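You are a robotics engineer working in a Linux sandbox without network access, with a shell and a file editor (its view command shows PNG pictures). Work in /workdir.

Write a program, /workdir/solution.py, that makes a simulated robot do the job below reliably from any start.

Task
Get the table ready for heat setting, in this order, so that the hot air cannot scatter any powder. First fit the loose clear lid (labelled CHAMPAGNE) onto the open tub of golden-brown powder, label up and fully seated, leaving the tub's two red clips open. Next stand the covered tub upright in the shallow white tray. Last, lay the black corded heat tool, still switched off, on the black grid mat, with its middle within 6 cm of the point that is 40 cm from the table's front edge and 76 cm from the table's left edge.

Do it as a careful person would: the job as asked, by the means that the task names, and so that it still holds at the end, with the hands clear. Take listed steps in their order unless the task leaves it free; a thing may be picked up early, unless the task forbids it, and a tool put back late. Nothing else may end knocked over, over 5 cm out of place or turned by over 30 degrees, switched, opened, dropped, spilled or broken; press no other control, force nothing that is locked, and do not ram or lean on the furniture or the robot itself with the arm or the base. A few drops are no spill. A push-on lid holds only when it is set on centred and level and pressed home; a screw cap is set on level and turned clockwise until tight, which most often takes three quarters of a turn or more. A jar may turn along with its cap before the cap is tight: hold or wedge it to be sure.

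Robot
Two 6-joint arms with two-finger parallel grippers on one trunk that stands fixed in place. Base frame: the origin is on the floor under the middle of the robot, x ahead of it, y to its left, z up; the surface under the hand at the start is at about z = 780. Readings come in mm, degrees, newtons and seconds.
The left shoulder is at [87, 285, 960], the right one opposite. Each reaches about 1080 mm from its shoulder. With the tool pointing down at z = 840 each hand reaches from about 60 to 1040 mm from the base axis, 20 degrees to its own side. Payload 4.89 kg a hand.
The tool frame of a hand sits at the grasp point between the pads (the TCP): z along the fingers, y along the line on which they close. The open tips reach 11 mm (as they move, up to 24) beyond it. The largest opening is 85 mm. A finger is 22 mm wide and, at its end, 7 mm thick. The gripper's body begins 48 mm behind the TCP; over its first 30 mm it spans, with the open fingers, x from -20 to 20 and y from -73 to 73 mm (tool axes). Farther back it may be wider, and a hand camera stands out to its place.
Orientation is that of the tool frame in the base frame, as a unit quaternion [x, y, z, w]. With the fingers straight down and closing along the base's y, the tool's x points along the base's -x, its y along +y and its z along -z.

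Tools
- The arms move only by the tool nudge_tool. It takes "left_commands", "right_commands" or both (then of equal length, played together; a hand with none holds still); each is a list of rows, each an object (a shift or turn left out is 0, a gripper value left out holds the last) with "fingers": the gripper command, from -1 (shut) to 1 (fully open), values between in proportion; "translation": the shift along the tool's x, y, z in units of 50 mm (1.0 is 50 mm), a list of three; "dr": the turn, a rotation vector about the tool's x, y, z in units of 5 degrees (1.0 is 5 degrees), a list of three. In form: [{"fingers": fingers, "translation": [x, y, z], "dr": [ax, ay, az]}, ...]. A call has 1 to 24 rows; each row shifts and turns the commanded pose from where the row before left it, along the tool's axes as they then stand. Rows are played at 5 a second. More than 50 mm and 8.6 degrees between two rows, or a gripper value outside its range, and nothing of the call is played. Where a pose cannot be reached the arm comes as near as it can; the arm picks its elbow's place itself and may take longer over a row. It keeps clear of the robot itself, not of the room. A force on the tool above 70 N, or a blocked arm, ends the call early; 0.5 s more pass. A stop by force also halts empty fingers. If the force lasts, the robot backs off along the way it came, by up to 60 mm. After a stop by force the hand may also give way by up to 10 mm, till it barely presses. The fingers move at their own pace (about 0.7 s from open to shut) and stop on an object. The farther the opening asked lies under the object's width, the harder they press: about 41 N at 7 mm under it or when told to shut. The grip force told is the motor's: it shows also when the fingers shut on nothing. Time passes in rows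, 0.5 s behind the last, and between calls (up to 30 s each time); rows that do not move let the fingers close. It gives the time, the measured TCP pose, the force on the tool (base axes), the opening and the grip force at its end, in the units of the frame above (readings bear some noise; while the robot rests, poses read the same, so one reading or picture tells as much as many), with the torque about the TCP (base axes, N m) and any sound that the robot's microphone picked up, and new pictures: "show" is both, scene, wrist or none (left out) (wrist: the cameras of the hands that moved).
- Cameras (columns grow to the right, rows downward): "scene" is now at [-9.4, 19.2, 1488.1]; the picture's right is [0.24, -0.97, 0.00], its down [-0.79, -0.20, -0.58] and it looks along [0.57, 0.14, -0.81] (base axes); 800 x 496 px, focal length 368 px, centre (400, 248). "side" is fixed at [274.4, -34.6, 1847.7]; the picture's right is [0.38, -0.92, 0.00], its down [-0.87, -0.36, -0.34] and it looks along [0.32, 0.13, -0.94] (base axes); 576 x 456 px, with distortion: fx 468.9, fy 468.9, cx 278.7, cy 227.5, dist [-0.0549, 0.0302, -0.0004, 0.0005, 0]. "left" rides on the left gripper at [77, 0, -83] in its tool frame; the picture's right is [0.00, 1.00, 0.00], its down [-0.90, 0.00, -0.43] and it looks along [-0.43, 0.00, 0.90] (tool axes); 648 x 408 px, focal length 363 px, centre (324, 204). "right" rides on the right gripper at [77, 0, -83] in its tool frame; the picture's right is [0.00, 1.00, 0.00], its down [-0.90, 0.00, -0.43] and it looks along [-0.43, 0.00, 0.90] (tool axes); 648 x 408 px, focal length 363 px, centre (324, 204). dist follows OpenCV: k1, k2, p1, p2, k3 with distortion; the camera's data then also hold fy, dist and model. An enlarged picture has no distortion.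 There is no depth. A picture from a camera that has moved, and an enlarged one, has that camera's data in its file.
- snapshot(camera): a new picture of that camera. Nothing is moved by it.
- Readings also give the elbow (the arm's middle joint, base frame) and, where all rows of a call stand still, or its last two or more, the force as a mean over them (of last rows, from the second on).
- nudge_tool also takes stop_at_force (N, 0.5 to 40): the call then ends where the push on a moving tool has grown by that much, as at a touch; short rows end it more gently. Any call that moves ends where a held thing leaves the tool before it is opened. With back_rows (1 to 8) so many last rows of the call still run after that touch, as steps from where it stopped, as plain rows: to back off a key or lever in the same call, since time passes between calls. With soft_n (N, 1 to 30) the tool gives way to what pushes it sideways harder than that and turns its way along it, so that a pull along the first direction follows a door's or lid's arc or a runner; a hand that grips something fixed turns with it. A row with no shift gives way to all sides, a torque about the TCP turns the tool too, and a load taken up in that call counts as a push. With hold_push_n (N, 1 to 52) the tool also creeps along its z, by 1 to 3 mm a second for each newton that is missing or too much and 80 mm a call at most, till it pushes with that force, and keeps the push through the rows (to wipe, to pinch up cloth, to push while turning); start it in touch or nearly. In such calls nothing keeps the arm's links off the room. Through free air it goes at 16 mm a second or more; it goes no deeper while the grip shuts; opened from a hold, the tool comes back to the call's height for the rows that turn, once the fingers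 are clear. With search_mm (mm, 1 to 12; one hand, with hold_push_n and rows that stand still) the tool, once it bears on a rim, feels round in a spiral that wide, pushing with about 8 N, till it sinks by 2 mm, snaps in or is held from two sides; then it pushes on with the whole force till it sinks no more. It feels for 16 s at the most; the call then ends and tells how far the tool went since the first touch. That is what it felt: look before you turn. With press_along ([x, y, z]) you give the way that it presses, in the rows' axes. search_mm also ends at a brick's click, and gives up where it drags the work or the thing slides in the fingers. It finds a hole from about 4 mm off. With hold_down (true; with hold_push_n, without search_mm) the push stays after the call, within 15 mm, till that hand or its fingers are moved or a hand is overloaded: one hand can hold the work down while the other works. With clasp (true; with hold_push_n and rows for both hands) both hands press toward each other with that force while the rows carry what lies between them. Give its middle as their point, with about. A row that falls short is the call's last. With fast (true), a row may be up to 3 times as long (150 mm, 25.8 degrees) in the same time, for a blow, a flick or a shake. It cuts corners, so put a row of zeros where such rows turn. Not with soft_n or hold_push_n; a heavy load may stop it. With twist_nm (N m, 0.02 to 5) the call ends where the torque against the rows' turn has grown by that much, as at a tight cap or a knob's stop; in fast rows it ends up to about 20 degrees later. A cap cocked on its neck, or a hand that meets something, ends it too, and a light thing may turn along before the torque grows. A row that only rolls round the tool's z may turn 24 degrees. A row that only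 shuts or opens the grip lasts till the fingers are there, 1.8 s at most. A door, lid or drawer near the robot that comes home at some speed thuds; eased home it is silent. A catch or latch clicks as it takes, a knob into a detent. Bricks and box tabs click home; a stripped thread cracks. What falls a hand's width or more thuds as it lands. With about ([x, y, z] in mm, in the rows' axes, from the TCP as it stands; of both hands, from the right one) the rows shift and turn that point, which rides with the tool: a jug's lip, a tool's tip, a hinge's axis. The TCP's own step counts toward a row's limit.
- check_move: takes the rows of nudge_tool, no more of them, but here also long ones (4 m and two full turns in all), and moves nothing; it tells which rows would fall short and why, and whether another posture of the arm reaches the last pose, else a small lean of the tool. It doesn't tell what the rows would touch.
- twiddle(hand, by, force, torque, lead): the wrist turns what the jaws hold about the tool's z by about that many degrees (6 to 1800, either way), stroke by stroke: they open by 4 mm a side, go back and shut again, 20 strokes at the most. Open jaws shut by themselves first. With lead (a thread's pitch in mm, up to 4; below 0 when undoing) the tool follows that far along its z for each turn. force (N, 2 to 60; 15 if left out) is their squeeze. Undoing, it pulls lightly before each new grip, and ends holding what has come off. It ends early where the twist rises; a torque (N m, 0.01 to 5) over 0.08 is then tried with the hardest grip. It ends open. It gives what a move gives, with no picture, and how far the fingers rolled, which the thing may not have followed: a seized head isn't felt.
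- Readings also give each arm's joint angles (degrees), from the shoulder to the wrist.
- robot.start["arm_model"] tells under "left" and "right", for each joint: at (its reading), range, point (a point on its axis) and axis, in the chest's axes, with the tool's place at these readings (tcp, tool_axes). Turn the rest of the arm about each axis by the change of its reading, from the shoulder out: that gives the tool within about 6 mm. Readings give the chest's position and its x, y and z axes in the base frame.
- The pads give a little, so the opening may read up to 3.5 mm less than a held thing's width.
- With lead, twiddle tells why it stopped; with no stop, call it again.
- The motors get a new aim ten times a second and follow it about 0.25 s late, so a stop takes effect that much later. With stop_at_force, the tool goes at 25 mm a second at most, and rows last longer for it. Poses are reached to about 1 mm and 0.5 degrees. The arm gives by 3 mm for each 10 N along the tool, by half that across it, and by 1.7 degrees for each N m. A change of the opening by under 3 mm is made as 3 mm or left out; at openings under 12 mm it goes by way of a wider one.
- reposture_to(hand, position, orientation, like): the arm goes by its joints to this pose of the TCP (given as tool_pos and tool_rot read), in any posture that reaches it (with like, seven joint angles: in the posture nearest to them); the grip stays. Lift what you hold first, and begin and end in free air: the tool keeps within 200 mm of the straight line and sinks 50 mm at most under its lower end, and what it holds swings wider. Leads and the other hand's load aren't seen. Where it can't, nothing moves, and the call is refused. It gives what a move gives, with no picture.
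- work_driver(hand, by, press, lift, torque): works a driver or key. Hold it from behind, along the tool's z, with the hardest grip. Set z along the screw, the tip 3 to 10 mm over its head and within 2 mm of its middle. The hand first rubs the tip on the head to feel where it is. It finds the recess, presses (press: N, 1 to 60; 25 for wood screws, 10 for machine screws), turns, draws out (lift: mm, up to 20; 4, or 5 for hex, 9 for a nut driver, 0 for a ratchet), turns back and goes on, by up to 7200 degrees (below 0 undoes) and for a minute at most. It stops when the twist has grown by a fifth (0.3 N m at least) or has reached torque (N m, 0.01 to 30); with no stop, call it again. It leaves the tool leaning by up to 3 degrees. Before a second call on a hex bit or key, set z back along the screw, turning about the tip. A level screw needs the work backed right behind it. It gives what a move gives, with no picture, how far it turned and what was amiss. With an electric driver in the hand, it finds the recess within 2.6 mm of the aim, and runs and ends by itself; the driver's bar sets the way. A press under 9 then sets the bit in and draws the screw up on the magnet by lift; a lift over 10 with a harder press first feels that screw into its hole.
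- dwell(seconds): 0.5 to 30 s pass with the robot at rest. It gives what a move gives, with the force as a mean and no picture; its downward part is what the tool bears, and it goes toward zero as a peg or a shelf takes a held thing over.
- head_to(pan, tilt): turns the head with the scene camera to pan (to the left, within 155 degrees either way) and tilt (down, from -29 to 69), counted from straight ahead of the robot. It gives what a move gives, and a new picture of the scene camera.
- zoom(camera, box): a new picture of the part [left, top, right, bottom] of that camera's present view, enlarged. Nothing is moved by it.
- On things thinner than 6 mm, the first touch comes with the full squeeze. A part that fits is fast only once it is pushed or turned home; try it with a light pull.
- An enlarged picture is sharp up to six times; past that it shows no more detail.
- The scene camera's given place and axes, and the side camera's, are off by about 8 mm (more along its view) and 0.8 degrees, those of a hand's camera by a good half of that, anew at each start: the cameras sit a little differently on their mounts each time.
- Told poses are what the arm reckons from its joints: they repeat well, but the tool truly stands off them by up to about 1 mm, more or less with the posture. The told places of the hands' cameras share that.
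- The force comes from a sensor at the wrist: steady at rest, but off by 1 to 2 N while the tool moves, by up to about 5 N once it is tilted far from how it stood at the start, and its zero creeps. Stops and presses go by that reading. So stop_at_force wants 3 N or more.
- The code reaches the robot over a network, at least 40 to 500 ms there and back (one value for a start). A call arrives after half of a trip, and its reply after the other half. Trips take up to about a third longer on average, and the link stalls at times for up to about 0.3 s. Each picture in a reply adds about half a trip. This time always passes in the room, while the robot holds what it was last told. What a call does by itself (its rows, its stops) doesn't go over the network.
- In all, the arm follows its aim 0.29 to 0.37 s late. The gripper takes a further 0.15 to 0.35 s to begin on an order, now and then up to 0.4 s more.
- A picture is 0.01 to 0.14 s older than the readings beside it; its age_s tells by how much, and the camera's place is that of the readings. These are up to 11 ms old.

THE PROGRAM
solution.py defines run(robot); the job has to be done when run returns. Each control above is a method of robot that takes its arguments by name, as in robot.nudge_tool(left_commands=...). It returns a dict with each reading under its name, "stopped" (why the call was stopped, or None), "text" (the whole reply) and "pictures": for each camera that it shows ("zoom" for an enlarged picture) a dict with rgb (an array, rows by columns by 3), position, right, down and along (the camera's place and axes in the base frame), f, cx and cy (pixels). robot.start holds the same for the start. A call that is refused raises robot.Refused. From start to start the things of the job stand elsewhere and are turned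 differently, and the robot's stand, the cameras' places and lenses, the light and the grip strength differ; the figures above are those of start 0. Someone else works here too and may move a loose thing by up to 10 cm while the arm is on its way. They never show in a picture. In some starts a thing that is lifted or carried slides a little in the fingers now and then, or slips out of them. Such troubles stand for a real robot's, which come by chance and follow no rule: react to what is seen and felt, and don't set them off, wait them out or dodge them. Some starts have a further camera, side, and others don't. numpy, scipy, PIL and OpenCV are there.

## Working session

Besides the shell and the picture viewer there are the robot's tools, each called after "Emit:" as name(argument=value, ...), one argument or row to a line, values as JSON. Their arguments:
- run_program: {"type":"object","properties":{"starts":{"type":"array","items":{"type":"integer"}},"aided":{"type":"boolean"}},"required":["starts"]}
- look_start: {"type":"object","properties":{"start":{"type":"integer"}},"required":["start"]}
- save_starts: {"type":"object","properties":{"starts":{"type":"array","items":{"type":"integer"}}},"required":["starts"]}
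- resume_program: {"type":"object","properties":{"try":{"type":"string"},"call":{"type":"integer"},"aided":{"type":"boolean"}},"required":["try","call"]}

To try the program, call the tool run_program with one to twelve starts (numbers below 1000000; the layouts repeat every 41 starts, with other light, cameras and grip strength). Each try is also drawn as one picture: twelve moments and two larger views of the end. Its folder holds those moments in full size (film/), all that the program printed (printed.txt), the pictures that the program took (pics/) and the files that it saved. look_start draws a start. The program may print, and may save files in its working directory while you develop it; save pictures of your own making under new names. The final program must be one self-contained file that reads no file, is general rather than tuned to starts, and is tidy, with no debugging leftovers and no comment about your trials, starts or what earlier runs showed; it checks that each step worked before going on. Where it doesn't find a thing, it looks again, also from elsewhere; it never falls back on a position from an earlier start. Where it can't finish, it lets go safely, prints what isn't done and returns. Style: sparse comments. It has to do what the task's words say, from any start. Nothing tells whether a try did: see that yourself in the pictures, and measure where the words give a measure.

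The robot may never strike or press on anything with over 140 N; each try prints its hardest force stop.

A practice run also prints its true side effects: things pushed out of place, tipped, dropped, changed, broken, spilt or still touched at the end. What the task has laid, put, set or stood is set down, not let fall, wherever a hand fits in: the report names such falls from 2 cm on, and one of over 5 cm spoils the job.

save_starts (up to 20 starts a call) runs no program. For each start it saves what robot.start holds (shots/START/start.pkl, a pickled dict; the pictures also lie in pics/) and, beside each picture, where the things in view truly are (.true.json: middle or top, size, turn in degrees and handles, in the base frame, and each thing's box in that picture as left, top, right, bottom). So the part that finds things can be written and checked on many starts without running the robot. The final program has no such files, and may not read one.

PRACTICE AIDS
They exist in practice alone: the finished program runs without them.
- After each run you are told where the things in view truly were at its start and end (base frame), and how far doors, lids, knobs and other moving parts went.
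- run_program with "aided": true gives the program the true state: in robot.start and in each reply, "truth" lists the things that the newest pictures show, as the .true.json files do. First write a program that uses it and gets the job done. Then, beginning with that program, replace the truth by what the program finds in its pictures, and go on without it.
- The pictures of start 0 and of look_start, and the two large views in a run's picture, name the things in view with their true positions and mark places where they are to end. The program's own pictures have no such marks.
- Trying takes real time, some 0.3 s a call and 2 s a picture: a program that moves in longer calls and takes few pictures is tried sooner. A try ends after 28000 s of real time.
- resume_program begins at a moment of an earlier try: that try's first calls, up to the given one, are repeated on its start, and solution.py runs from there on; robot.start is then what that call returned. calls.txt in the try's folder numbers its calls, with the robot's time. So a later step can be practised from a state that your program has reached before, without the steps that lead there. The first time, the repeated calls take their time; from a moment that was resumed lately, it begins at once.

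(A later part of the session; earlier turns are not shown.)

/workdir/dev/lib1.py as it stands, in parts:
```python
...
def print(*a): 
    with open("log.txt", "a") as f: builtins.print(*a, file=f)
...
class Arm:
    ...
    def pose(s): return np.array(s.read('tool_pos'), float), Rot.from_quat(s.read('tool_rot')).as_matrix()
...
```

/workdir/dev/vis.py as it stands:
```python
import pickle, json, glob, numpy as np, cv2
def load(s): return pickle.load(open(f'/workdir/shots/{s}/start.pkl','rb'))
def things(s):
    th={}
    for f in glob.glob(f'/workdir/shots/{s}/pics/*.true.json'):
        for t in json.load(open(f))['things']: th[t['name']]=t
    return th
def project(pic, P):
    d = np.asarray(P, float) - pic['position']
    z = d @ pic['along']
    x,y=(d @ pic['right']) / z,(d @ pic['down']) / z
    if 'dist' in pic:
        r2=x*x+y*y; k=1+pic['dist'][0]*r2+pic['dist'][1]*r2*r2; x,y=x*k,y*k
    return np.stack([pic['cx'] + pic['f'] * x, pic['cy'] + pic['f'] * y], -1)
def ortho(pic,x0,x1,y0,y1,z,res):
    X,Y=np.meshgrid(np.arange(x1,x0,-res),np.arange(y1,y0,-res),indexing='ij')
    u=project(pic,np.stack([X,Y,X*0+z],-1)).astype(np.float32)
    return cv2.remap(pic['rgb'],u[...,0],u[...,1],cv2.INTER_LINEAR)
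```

View /workdir/v/m1.png

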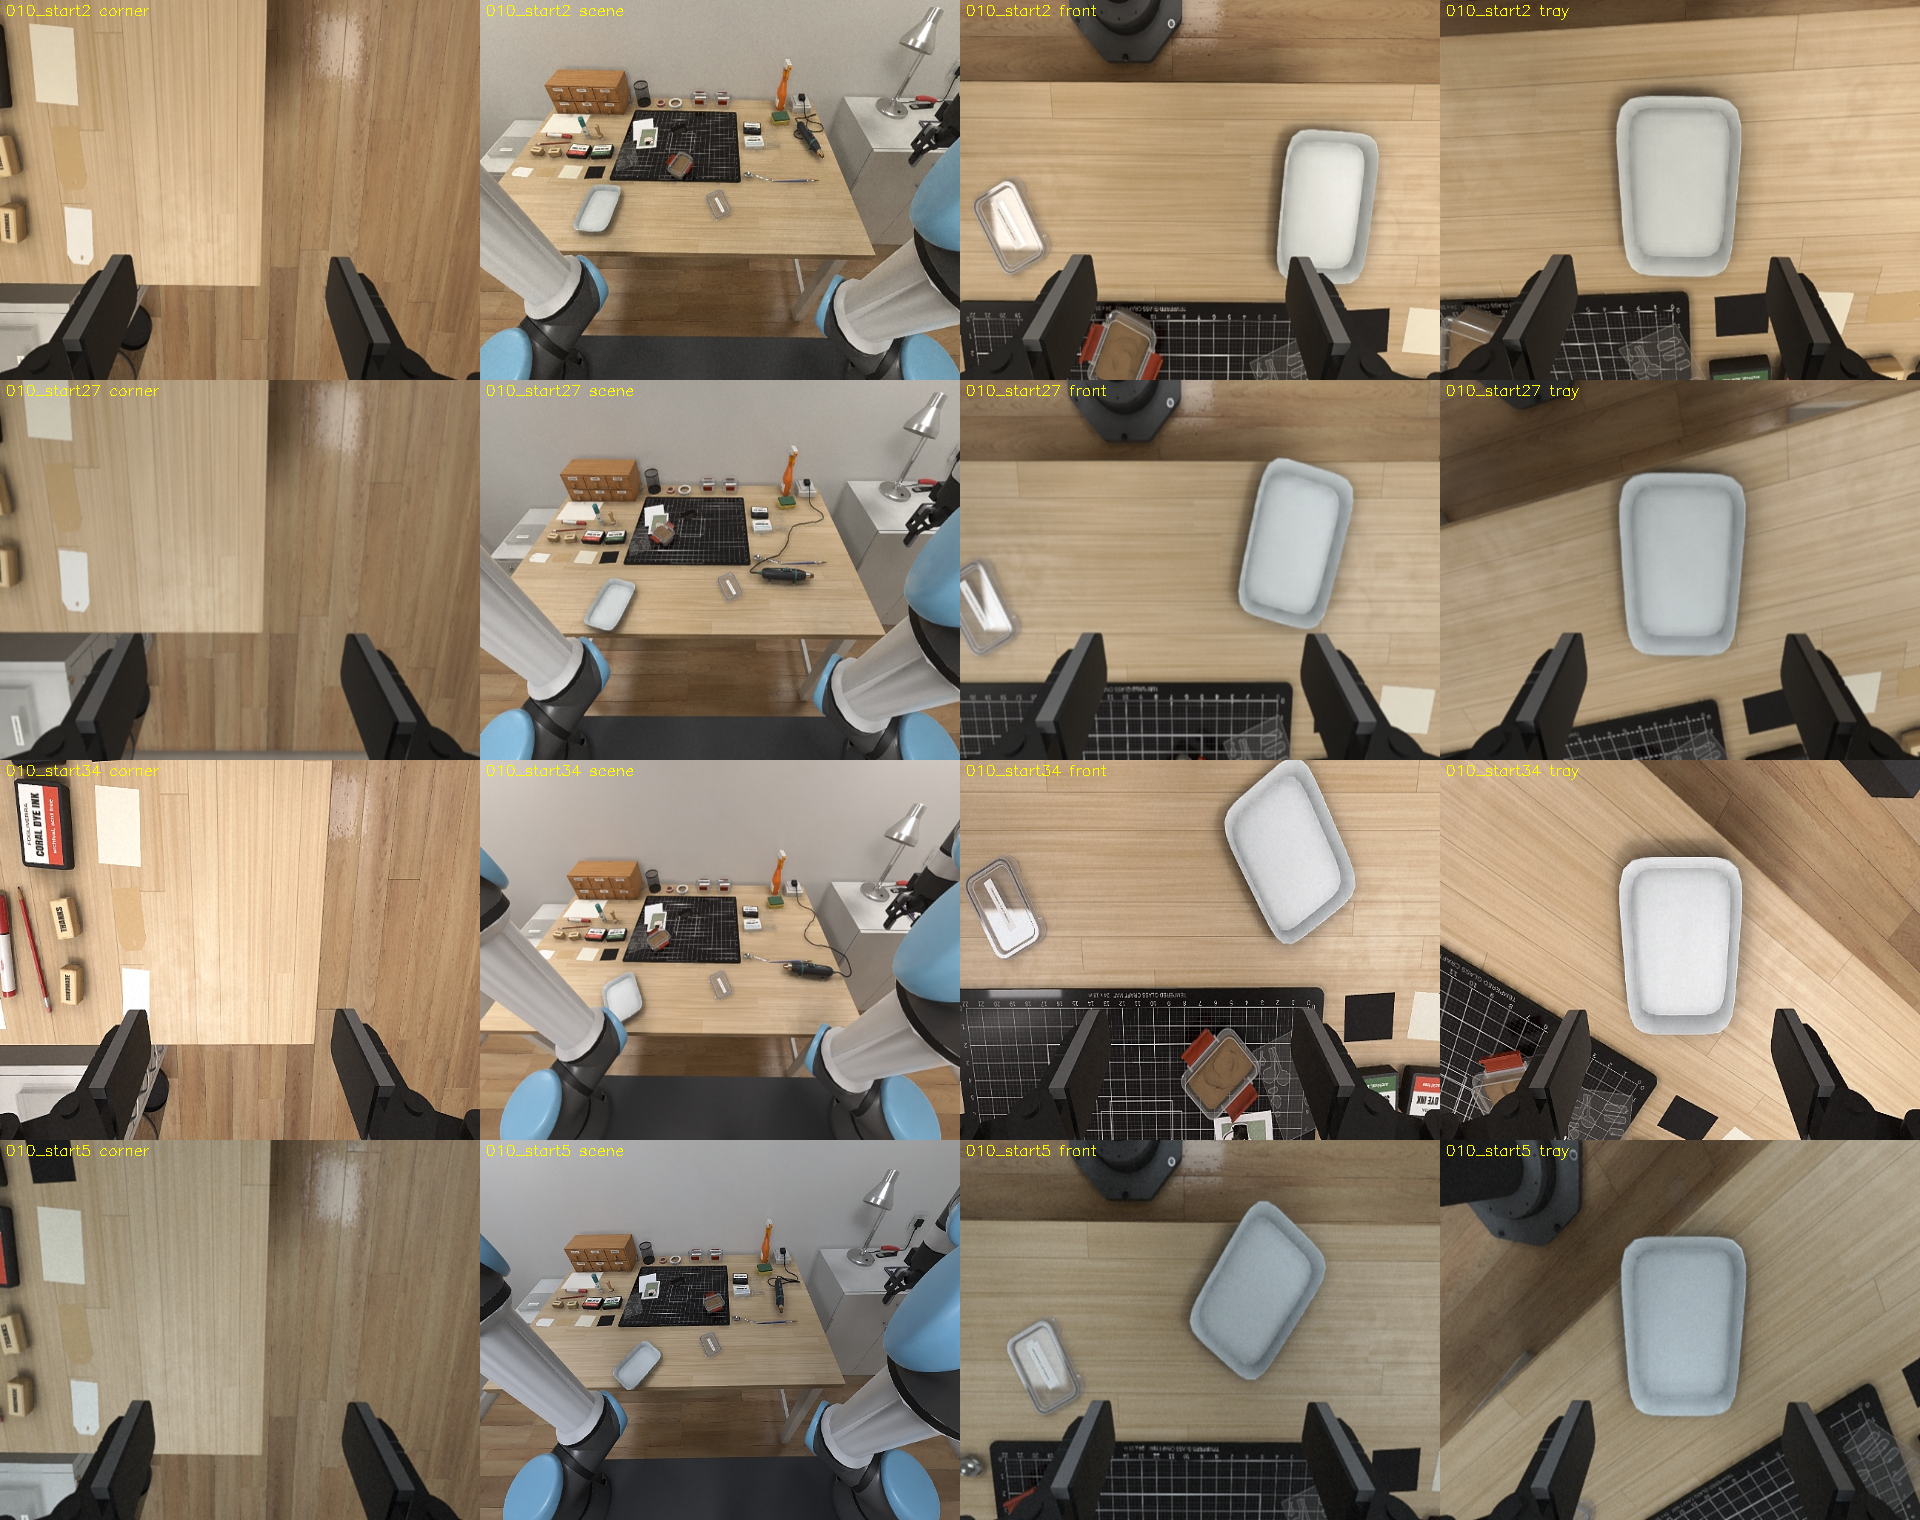

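View /workdir/v/m.png

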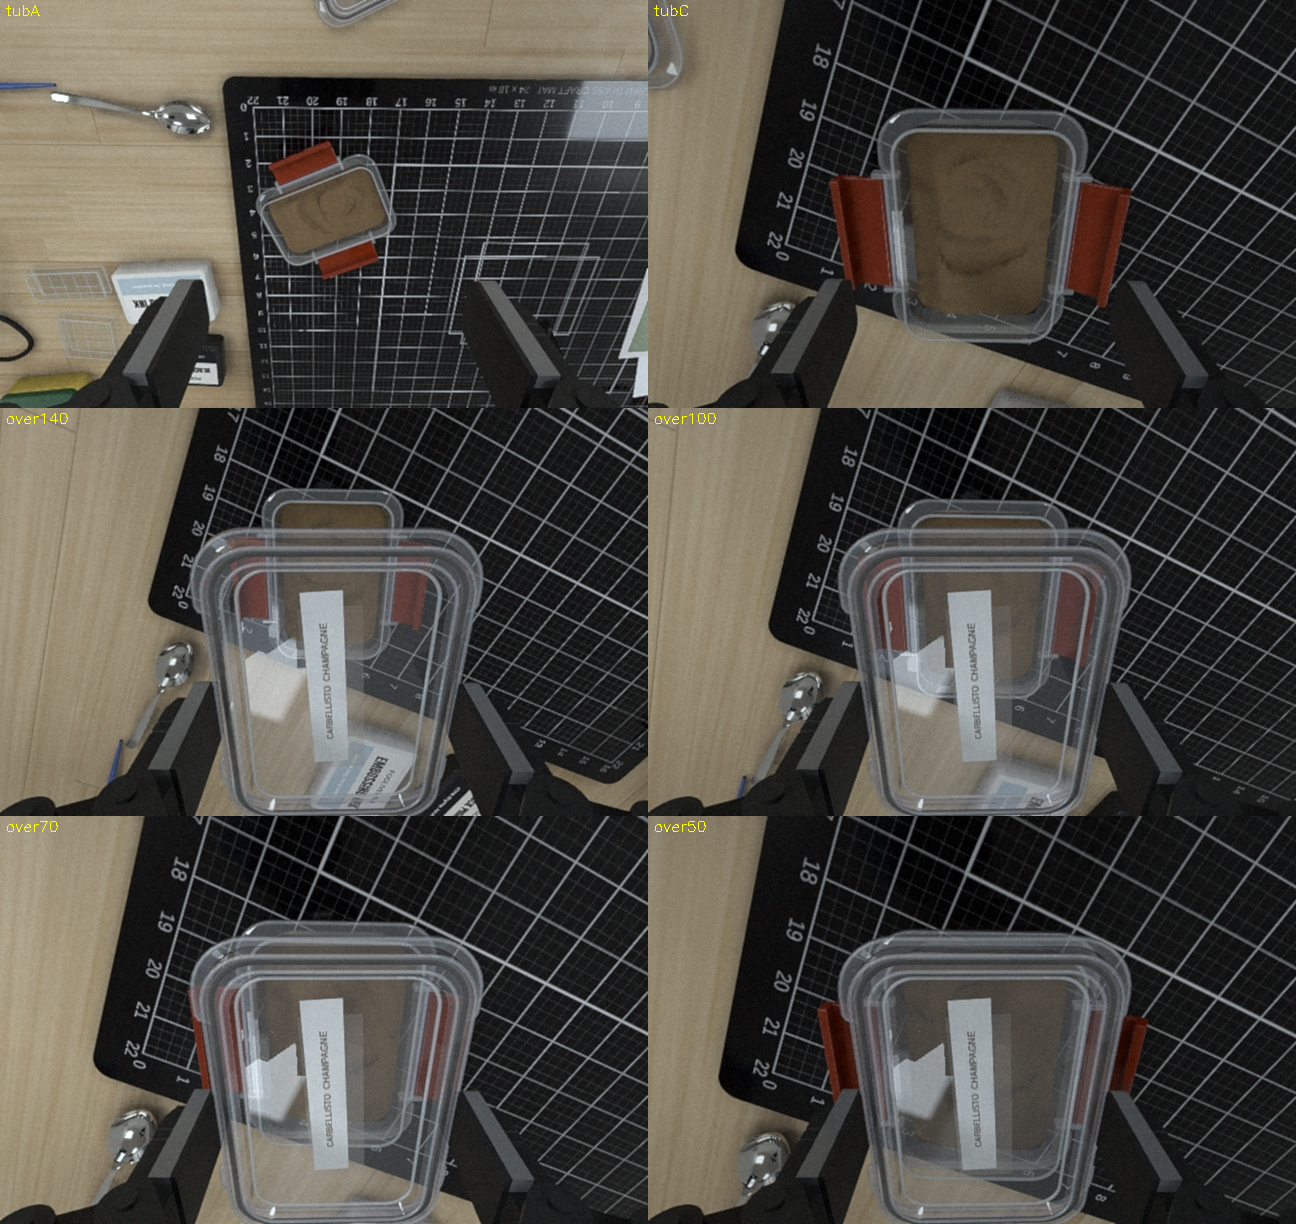

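```bash
cd /workdir; cat >> dev/vis.py <<'E'
from scipy.spatial.transform import Rotation as Rot
def rp(run,name):
    d=pickle.load(open(glob.glob(f'/workdir/runs/{run}')[0]+f'/{name}.pkl','rb')); return list(d['pictures'].values())[0], d
def tr(d,name):
    for t in d.get('truth',[]):
        if t['name']==name: return t
def local(pic,c,yaw,z,hu,hv,res):
    U,V=np.meshgrid(np.arange(-hu,hu,res),np.arange(-hv,hv,res))
    a=np.radians(yaw); P=np.stack([c[0]+U*np.cos(a)-V*np.sin(a),c[1]+U*np.sin(a)+V*np.cos(a),U*0+z],-1)
    u=project(pic,P).astype(np.float32)
    return cv2.remap(pic['rgb'],u[...,0],u[...,1],cv2.INTER_CUBIC)
E
python3 - <<'E'
import sys; sys.path.insert(0,'dev')
from vis import *
ims=[]
for s,n in [(2,'lidC'),(34,'lidC'),(27,'lidB'),(5,'lidE')]:
    pic,d=rp(f'010_start{s}',n); t=things(s)['champagne tub lid']
    ims.append(local(pic,t['centre'],25,792,70,55,0.2)[:,:,::-1])
for s,n in [(2,'tubC'),(34,'tubB')]:
    pic,d=rp(f'010_start{s}',n); t=things(s)['champagne powder tub']
    ims.append(local(pic,t['centre'],t['yaw']+90,828,70,75,0.2)[:,:,::-1])
cv2.imwrite('v/a.png',np.vstack([np.hstack(ims[i:i+2]) for i in (0,2,4)]))
E
```

```text
(no output)
```

View /workdir/v/a.png

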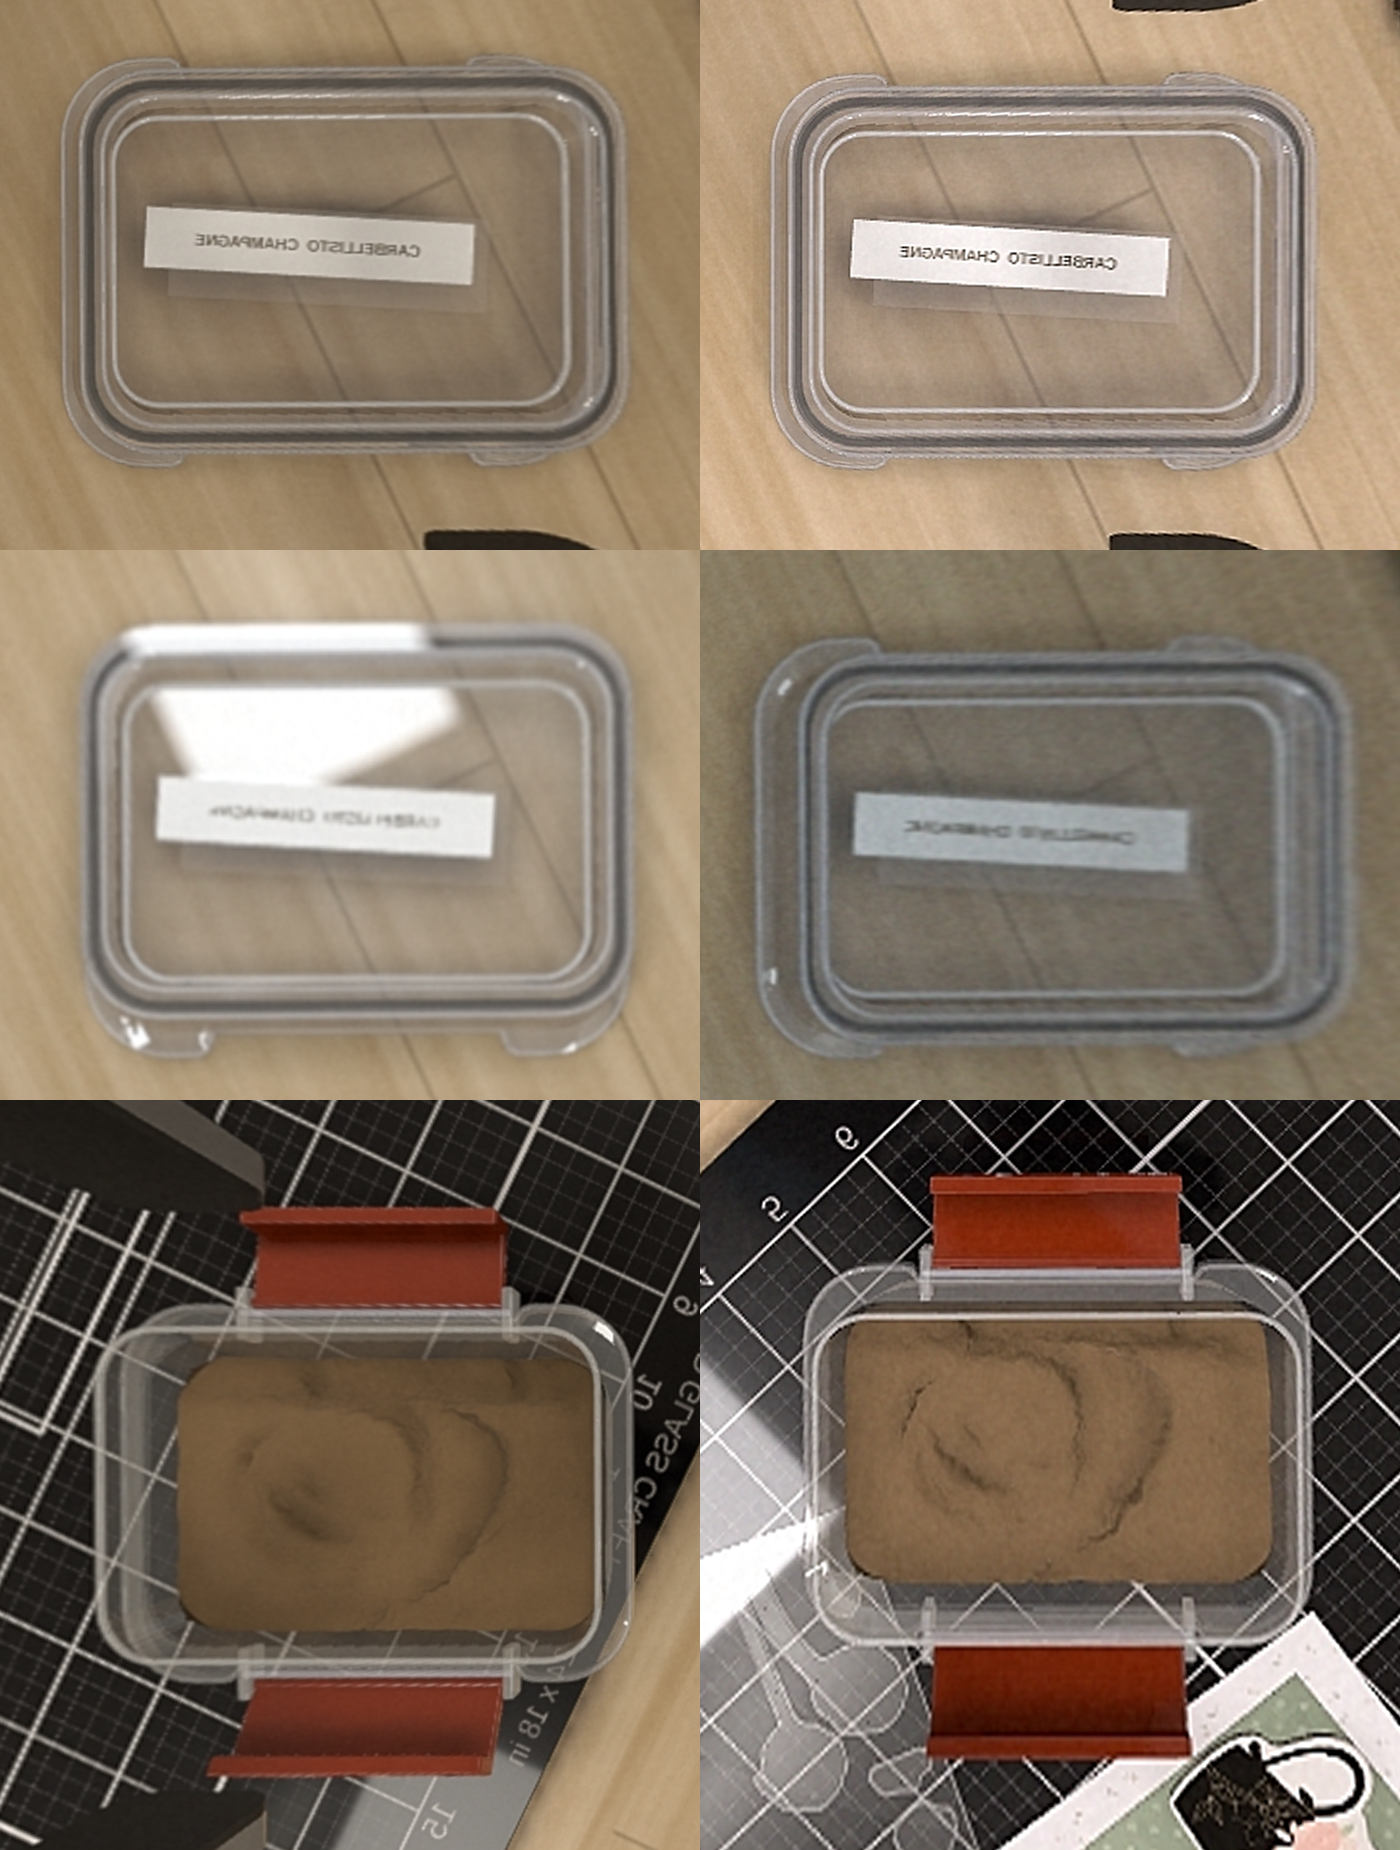

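```bash
cd /workdir; cat > dev/dims.py <<'E'
import sys; sys.path.insert(0,'dev')
from vis import *
from scipy.optimize import minimize
from scipy.ndimage import map_coordinates
def rrect(a,b,r,n=160):
    t=np.linspace(0,1,n//4,endpoint=False)
    L=np.array([b-r,np.pi*r/2,a-r]); s=(t+.5/len(t))*L.sum()
    ang=np.clip((s-L[0])/r,0,np.pi/2)
    N=np.stack([np.cos(ang),np.sin(ang)],1)
    P=np.stack([a-r-np.maximum(s-L[0]-L[1],0),np.minimum(s,L[0])],1)+r*N
    sg=np.array([[1,1],[-1,1],[-1,-1],[1,-1]])
    return (P[None]*sg[:,None]).reshape(-1,2),(N[None]*sg[:,None]).reshape(-1,2)
def cam(pic,d,dl):
    Rt=d['pose'][1]; q=dict(pic); q['position']=pic['position']+Rt@dl[:3]
    Rr=Rot.from_rotvec(np.radians(Rt@dl[3:6])).as_matrix()
    for k in('right','down','along'): q[k]=Rr@pic[k]
    return q
def resp(img,pic,pose,line,w,sign):
    a,b,r,z=line; P,N=rrect(a,b,r)
    A=np.radians(pose[3]); M=np.array([[np.cos(A),np.sin(A)],[-np.sin(A),np.cos(A)]])
    v=[]
    for o in(-w,0,w):
        Q=(P+o*N)@M+pose[:2]; u=project(pic,np.c_[Q,np.full(len(Q),pose[2]+z)])
        v.append(map_coordinates(img,[u[:,1],u[:,0]],order=1,mode='nearest'))
    return np.tanh(sign*(v[1]-(v[0]+v[2])/2)/0.25).mean()
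def prep(pic,s): return cv2.GaussianBlur(np.log(pic['rgb'][...,1:].astype(np.float32).mean(2)+25),(0,0),s)
def cem(f,x,sd,it=25,n=60):
    rng=np.random.default_rng(0); x=np.array(x,float); sd=np.array(sd,float)
    for i in range(it):
        X=x+sd*rng.standard_normal((n*(4 if i<3 else 1),len(x))); X[0]=x; v=np.array([f(y) for y in X]); o=np.argsort(-v)[:8]
        x=X[o[0]]; sd=sd*0.85
    return x
if __name__=='__main__':
  for s in map(int,sys.argv[1:]):
    th=things(s); lid=th['champagne tub lid']; tub=th['champagne powder tub']
    V=[(n,)+rp(f'010_start{s}',n) for n in 'lidA lidB lidC lidD lidE tubA tubB tubC tubD'.split()]
    pl=np.array(lid['centre'][:2]+[792,25.]); pt=np.array(tub['centre'][:2]+[828,tub['yaw']+90])
    def total(x,imgs,w):
        dl=x[:6]; a=pl+[x[6],x[7],0,x[8]]; b=pt+[x[9],x[10],0,x[11]]; t=0
        for (n,pic,d),im in zip(V,imgs):
            q=cam(pic,d,dl)
            if n[0]=='l': t+=resp(im,q,a,x[12:16],w*1.5,-1)+resp(im,q,a,x[16:20],w*1.3,1)
            else: t+=2*resp(im,q,b,x[20:24],w*1.3,1)
        return t
    x=np.r_[np.zeros(12),52,35,13,-1.5, 45,28.5,8,-2, 50,33,11,0]
    im=[prep(v[1],1.2) for v in V]
    x[:6]=cem(lambda y: total(np.r_[y,x[6:]],im,1.4),x[:6],[3,3,3,.3,.3,.3],n=100)
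    im=[prep(v[1],0.7) for v in V]
    x=minimize(lambda y:-total(y,im,1.0),x,method='Powell',options=dict(maxiter=8,xtol=1e-2),bounds=None).x if 0 else x
    sc=np.r_[1,1,1,.25,.25,.25,np.ones(18)]*0.5
    r=minimize(lambda y:-total(x+y*sc,im,1.0),np.zeros(24),method='BFGS',options=dict(eps=0.05,maxiter=60)); x=x+r.x*sc
    np.set_printoptions(precision=2,suppress=True,linewidth=200)
    print(s,round(-r.fun,2),x[:6],x[6:12],x[12:16],x[16:20],x[20:])
E
time (python3 dev/dims.py 2 5 & python3 dev/dims.py 27 34; wait)
```

```text
2 12.8 [-0.69  3.48  0.24  0.07  0.58 -0.07] [-1.11 -0.01 -0.29 -1.12  0.01 -0.08] [51.82 35.44 12.86 -0.53] [46.27 29.5   9.11 -4.09] [49.37 33.1  10.74 -0.27]
5 11.86 [ 2.18 -5.25  1.   -0.06  0.16 -0.62] [ 0.06  0.16  0.12 -0.31  0.25 -0.23] [51.78 35.46 12.77 -0.63] [46.26 29.5   8.74 -4.16] [49.58 33.09 11.04  0.04]
27 10.19 [-3.23 -3.05  3.54 -0.37  0.4  -0.16] [ 0.19 -0.89 -0.18  0.26 -0.76  0.11] [51.67 35.35 12.78 -0.82] [46.08 29.47  9.04 -4.29] [49.45 33.15 11.11 -0.12]
34 12.66 [-0.33 -2.03 -3.66 -0.57  0.53 -0.14] [ 0.75 -1.01  0.05  0.17 -0.41 -0.34] [51.28 35.11 12.61  0.19] [45.79 29.25  9.15 -3.17] [49.47 32.72 11.82  1.3 ]
real	0m33.884s
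user	0m57.016s
sys	0m0.246s
```

```bash
cd /workdir; ls; ls dev; cat dev/lib1.py; cat dev/vis.py
```

```text
dev
pics
runs
shots
solution.py
start0
summ.py
v
dims.py
ex1.py
ex2.py
ex3.py
ex4.py
ex5.py
lib0.py
lib1.py
mont.py
mont2.py
vis.py
import pickle, time, builtins
def print(*a): 
    with open("log.txt", "a") as f: builtins.print(*a, file=f)
import numpy as np, cv2
from scipy.spatial.transform import Rotation as Rot
UP = np.array([0, 0, 1.])
def wrap(a, period=360): return (a + period / 2) % period - period / 2
def rot_z(a): return Rot.from_euler('z', a, degrees=True).as_matrix()
def attitude(yaw, lean=0.0):
    return rot_z(yaw) @ np.diag([-1., 1, -1]) @ Rot.from_euler('y', -lean, degrees=True).as_matrix()
def truth(r, name):
    for t in r.get('truth', []):
        if t['name'] == name: return t
def project(pic, P):
    d = np.asarray(P, float) - pic['position']
    z = d @ pic['along']
    return np.stack([pic['cx'] + pic['f'] * (d @ pic['right']) / z, pic['cy'] + pic['f'] * (d @ pic['down']) / z], -1)

class Arm:
    def __init__(s, robot, side):
        s.robot, s.side, s.reply = robot, side, robot.start
        s.fingers = s.read('opening') / 42.5 - 1 if s.read('gripper_force') < 10 else -1
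        s.fingers = min(s.fingers, 1)
        s.aim = s.pose()
    def read(s, k): return s.reply[f'{s.side}_{k}']
    def pose(s): return np.array(s.read('tool_pos'), float), Rot.from_quat(s.read('tool_rot')).as_matrix()
    def rep(s, tag):
        r = s.reply
        print(tag, s.side, s.read('tool_pos'), 'F', s.read('ft_force'), 'M', s.read('moment'), 'o', s.read('opening'), s.read('gripper_force'), 't', r['time'], [l[:90] for l in r['text'].split('\n') if not l.startswith(('left', 'right', 'time', 'chest', 'head'))])
    def move(s, *path, step=45, turn=8, **opts):
        rows, (p0, R0) = [], s.aim
        for p1, R1 in path:
            p1 = np.array(p1, float)
            rv = Rot.from_matrix(R0.T @ R1).as_rotvec()
            n = int(max(1, np.ceil(np.linalg.norm(p1 - p0) / step), np.ceil(np.degrees(np.linalg.norm(rv)) / turn)))
            for i in range(n):
                R = R0 @ Rot.from_rotvec(rv * i / n).as_matrix()
                rows.append({'fingers': s.fingers, 'translation': list(R.T @ (p1 - p0) / n / 50), 'dr': list(np.degrees(rv) / n / 5)})
            p0, R0 = p1, R1
        for i in range(0, len(rows), 24):
            s.reply = s.robot.nudge_tool(**{s.side + '_commands': rows[i:i + 24]}, **opts)
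            if s.reply['stopped']: break
        s.aim = (p0, R0)
        if s.reply['stopped'] or np.linalg.norm(s.pose()[0] - p0) > 4: s.aim = s.pose()
        s.rep(f'move {np.round(p0, 1)}')
        return not s.reply['stopped']
    def shift(s, d, **o): return s.move((s.aim[0] + d, s.aim[1]), **o)
    def grip(s, o):
        s.fingers = o / 42.5 - 1
        s.reply = s.robot.nudge_tool(**{s.side + '_commands': [{'fingers': s.fingers}]}); s.rep(f'grip {o}')
    def dwell(s, t=0.5):
        s.reply = s.robot.dwell(seconds=t); s.rep('dwell')
    def snap(s, name, cam=None):
        r = s.robot.snapshot(camera=cam or s.side)
        d = dict(r); d['pose'] = s.pose(); d['side'] = s.side; d['opening'] = s.read('opening')
        pickle.dump(d, open(name + '.pkl', 'wb')); return r
import pickle, json, glob, numpy as np, cv2
def load(s): return pickle.load(open(f'/workdir/shots/{s}/start.pkl','rb'))
def things(s):
    th={}
    for f in glob.glob(f'/workdir/shots/{s}/pics/*.true.json'):
        for t in json.load(open(f))['things']: th[t['name']]=t
    return th
def project(pic, P):
    d = np.asarray(P, float) - pic['position']
    z = d @ pic['along']
    x,y=(d @ pic['right']) / z,(d @ pic['down']) / z
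    if 'dist' in pic:
        r2=x*x+y*y; k=1+pic['dist'][0]*r2+pic['dist'][1]*r2*r2; x,y=x*k,y*k
    return np.stack([pic['cx'] + pic['f'] * x, pic['cy'] + pic['f'] * y], -1)
def ortho(pic,x0,x1,y0,y1,z,res):
    X,Y=np.meshgrid(np.arange(x1,x0,-res),np.arange(y1,y0,-res),indexing='ij')
    u=project(pic,np.stack([X,Y,X*0+z],-1)).astype(np.float32)
    return cv2.remap(pic['rgb'],u[...,0],u[...,1],cv2.INTER_LINEAR)
from scipy.spatial.transform import Rotation as Rot
def rp(run,name):
    d=pickle.load(open(glob.glob(f'/workdir/runs/{run}')[0]+f'/{name}.pkl','rb')); return list(d['pictures'].values())[0], d
def tr(d,name):
    for t in d.get('truth',[]):
        if t['name']==name: return t
def local(pic,c,yaw,z,hu,hv,res):
    U,V=np.meshgrid(np.arange(-hu,hu,res),np.arange(-hv,hv,res))
    a=np.radians(yaw); P=np.stack([c[0]+U*np.cos(a)-V*np.sin(a),c[1]+U*np.sin(a)+V*np.cos(a),U*0+z],-1)
    u=project(pic,P).astype(np.float32)
    return cv2.remap(pic['rgb'],u[...,0],u[...,1],cv2.INTER_CUBIC)
```

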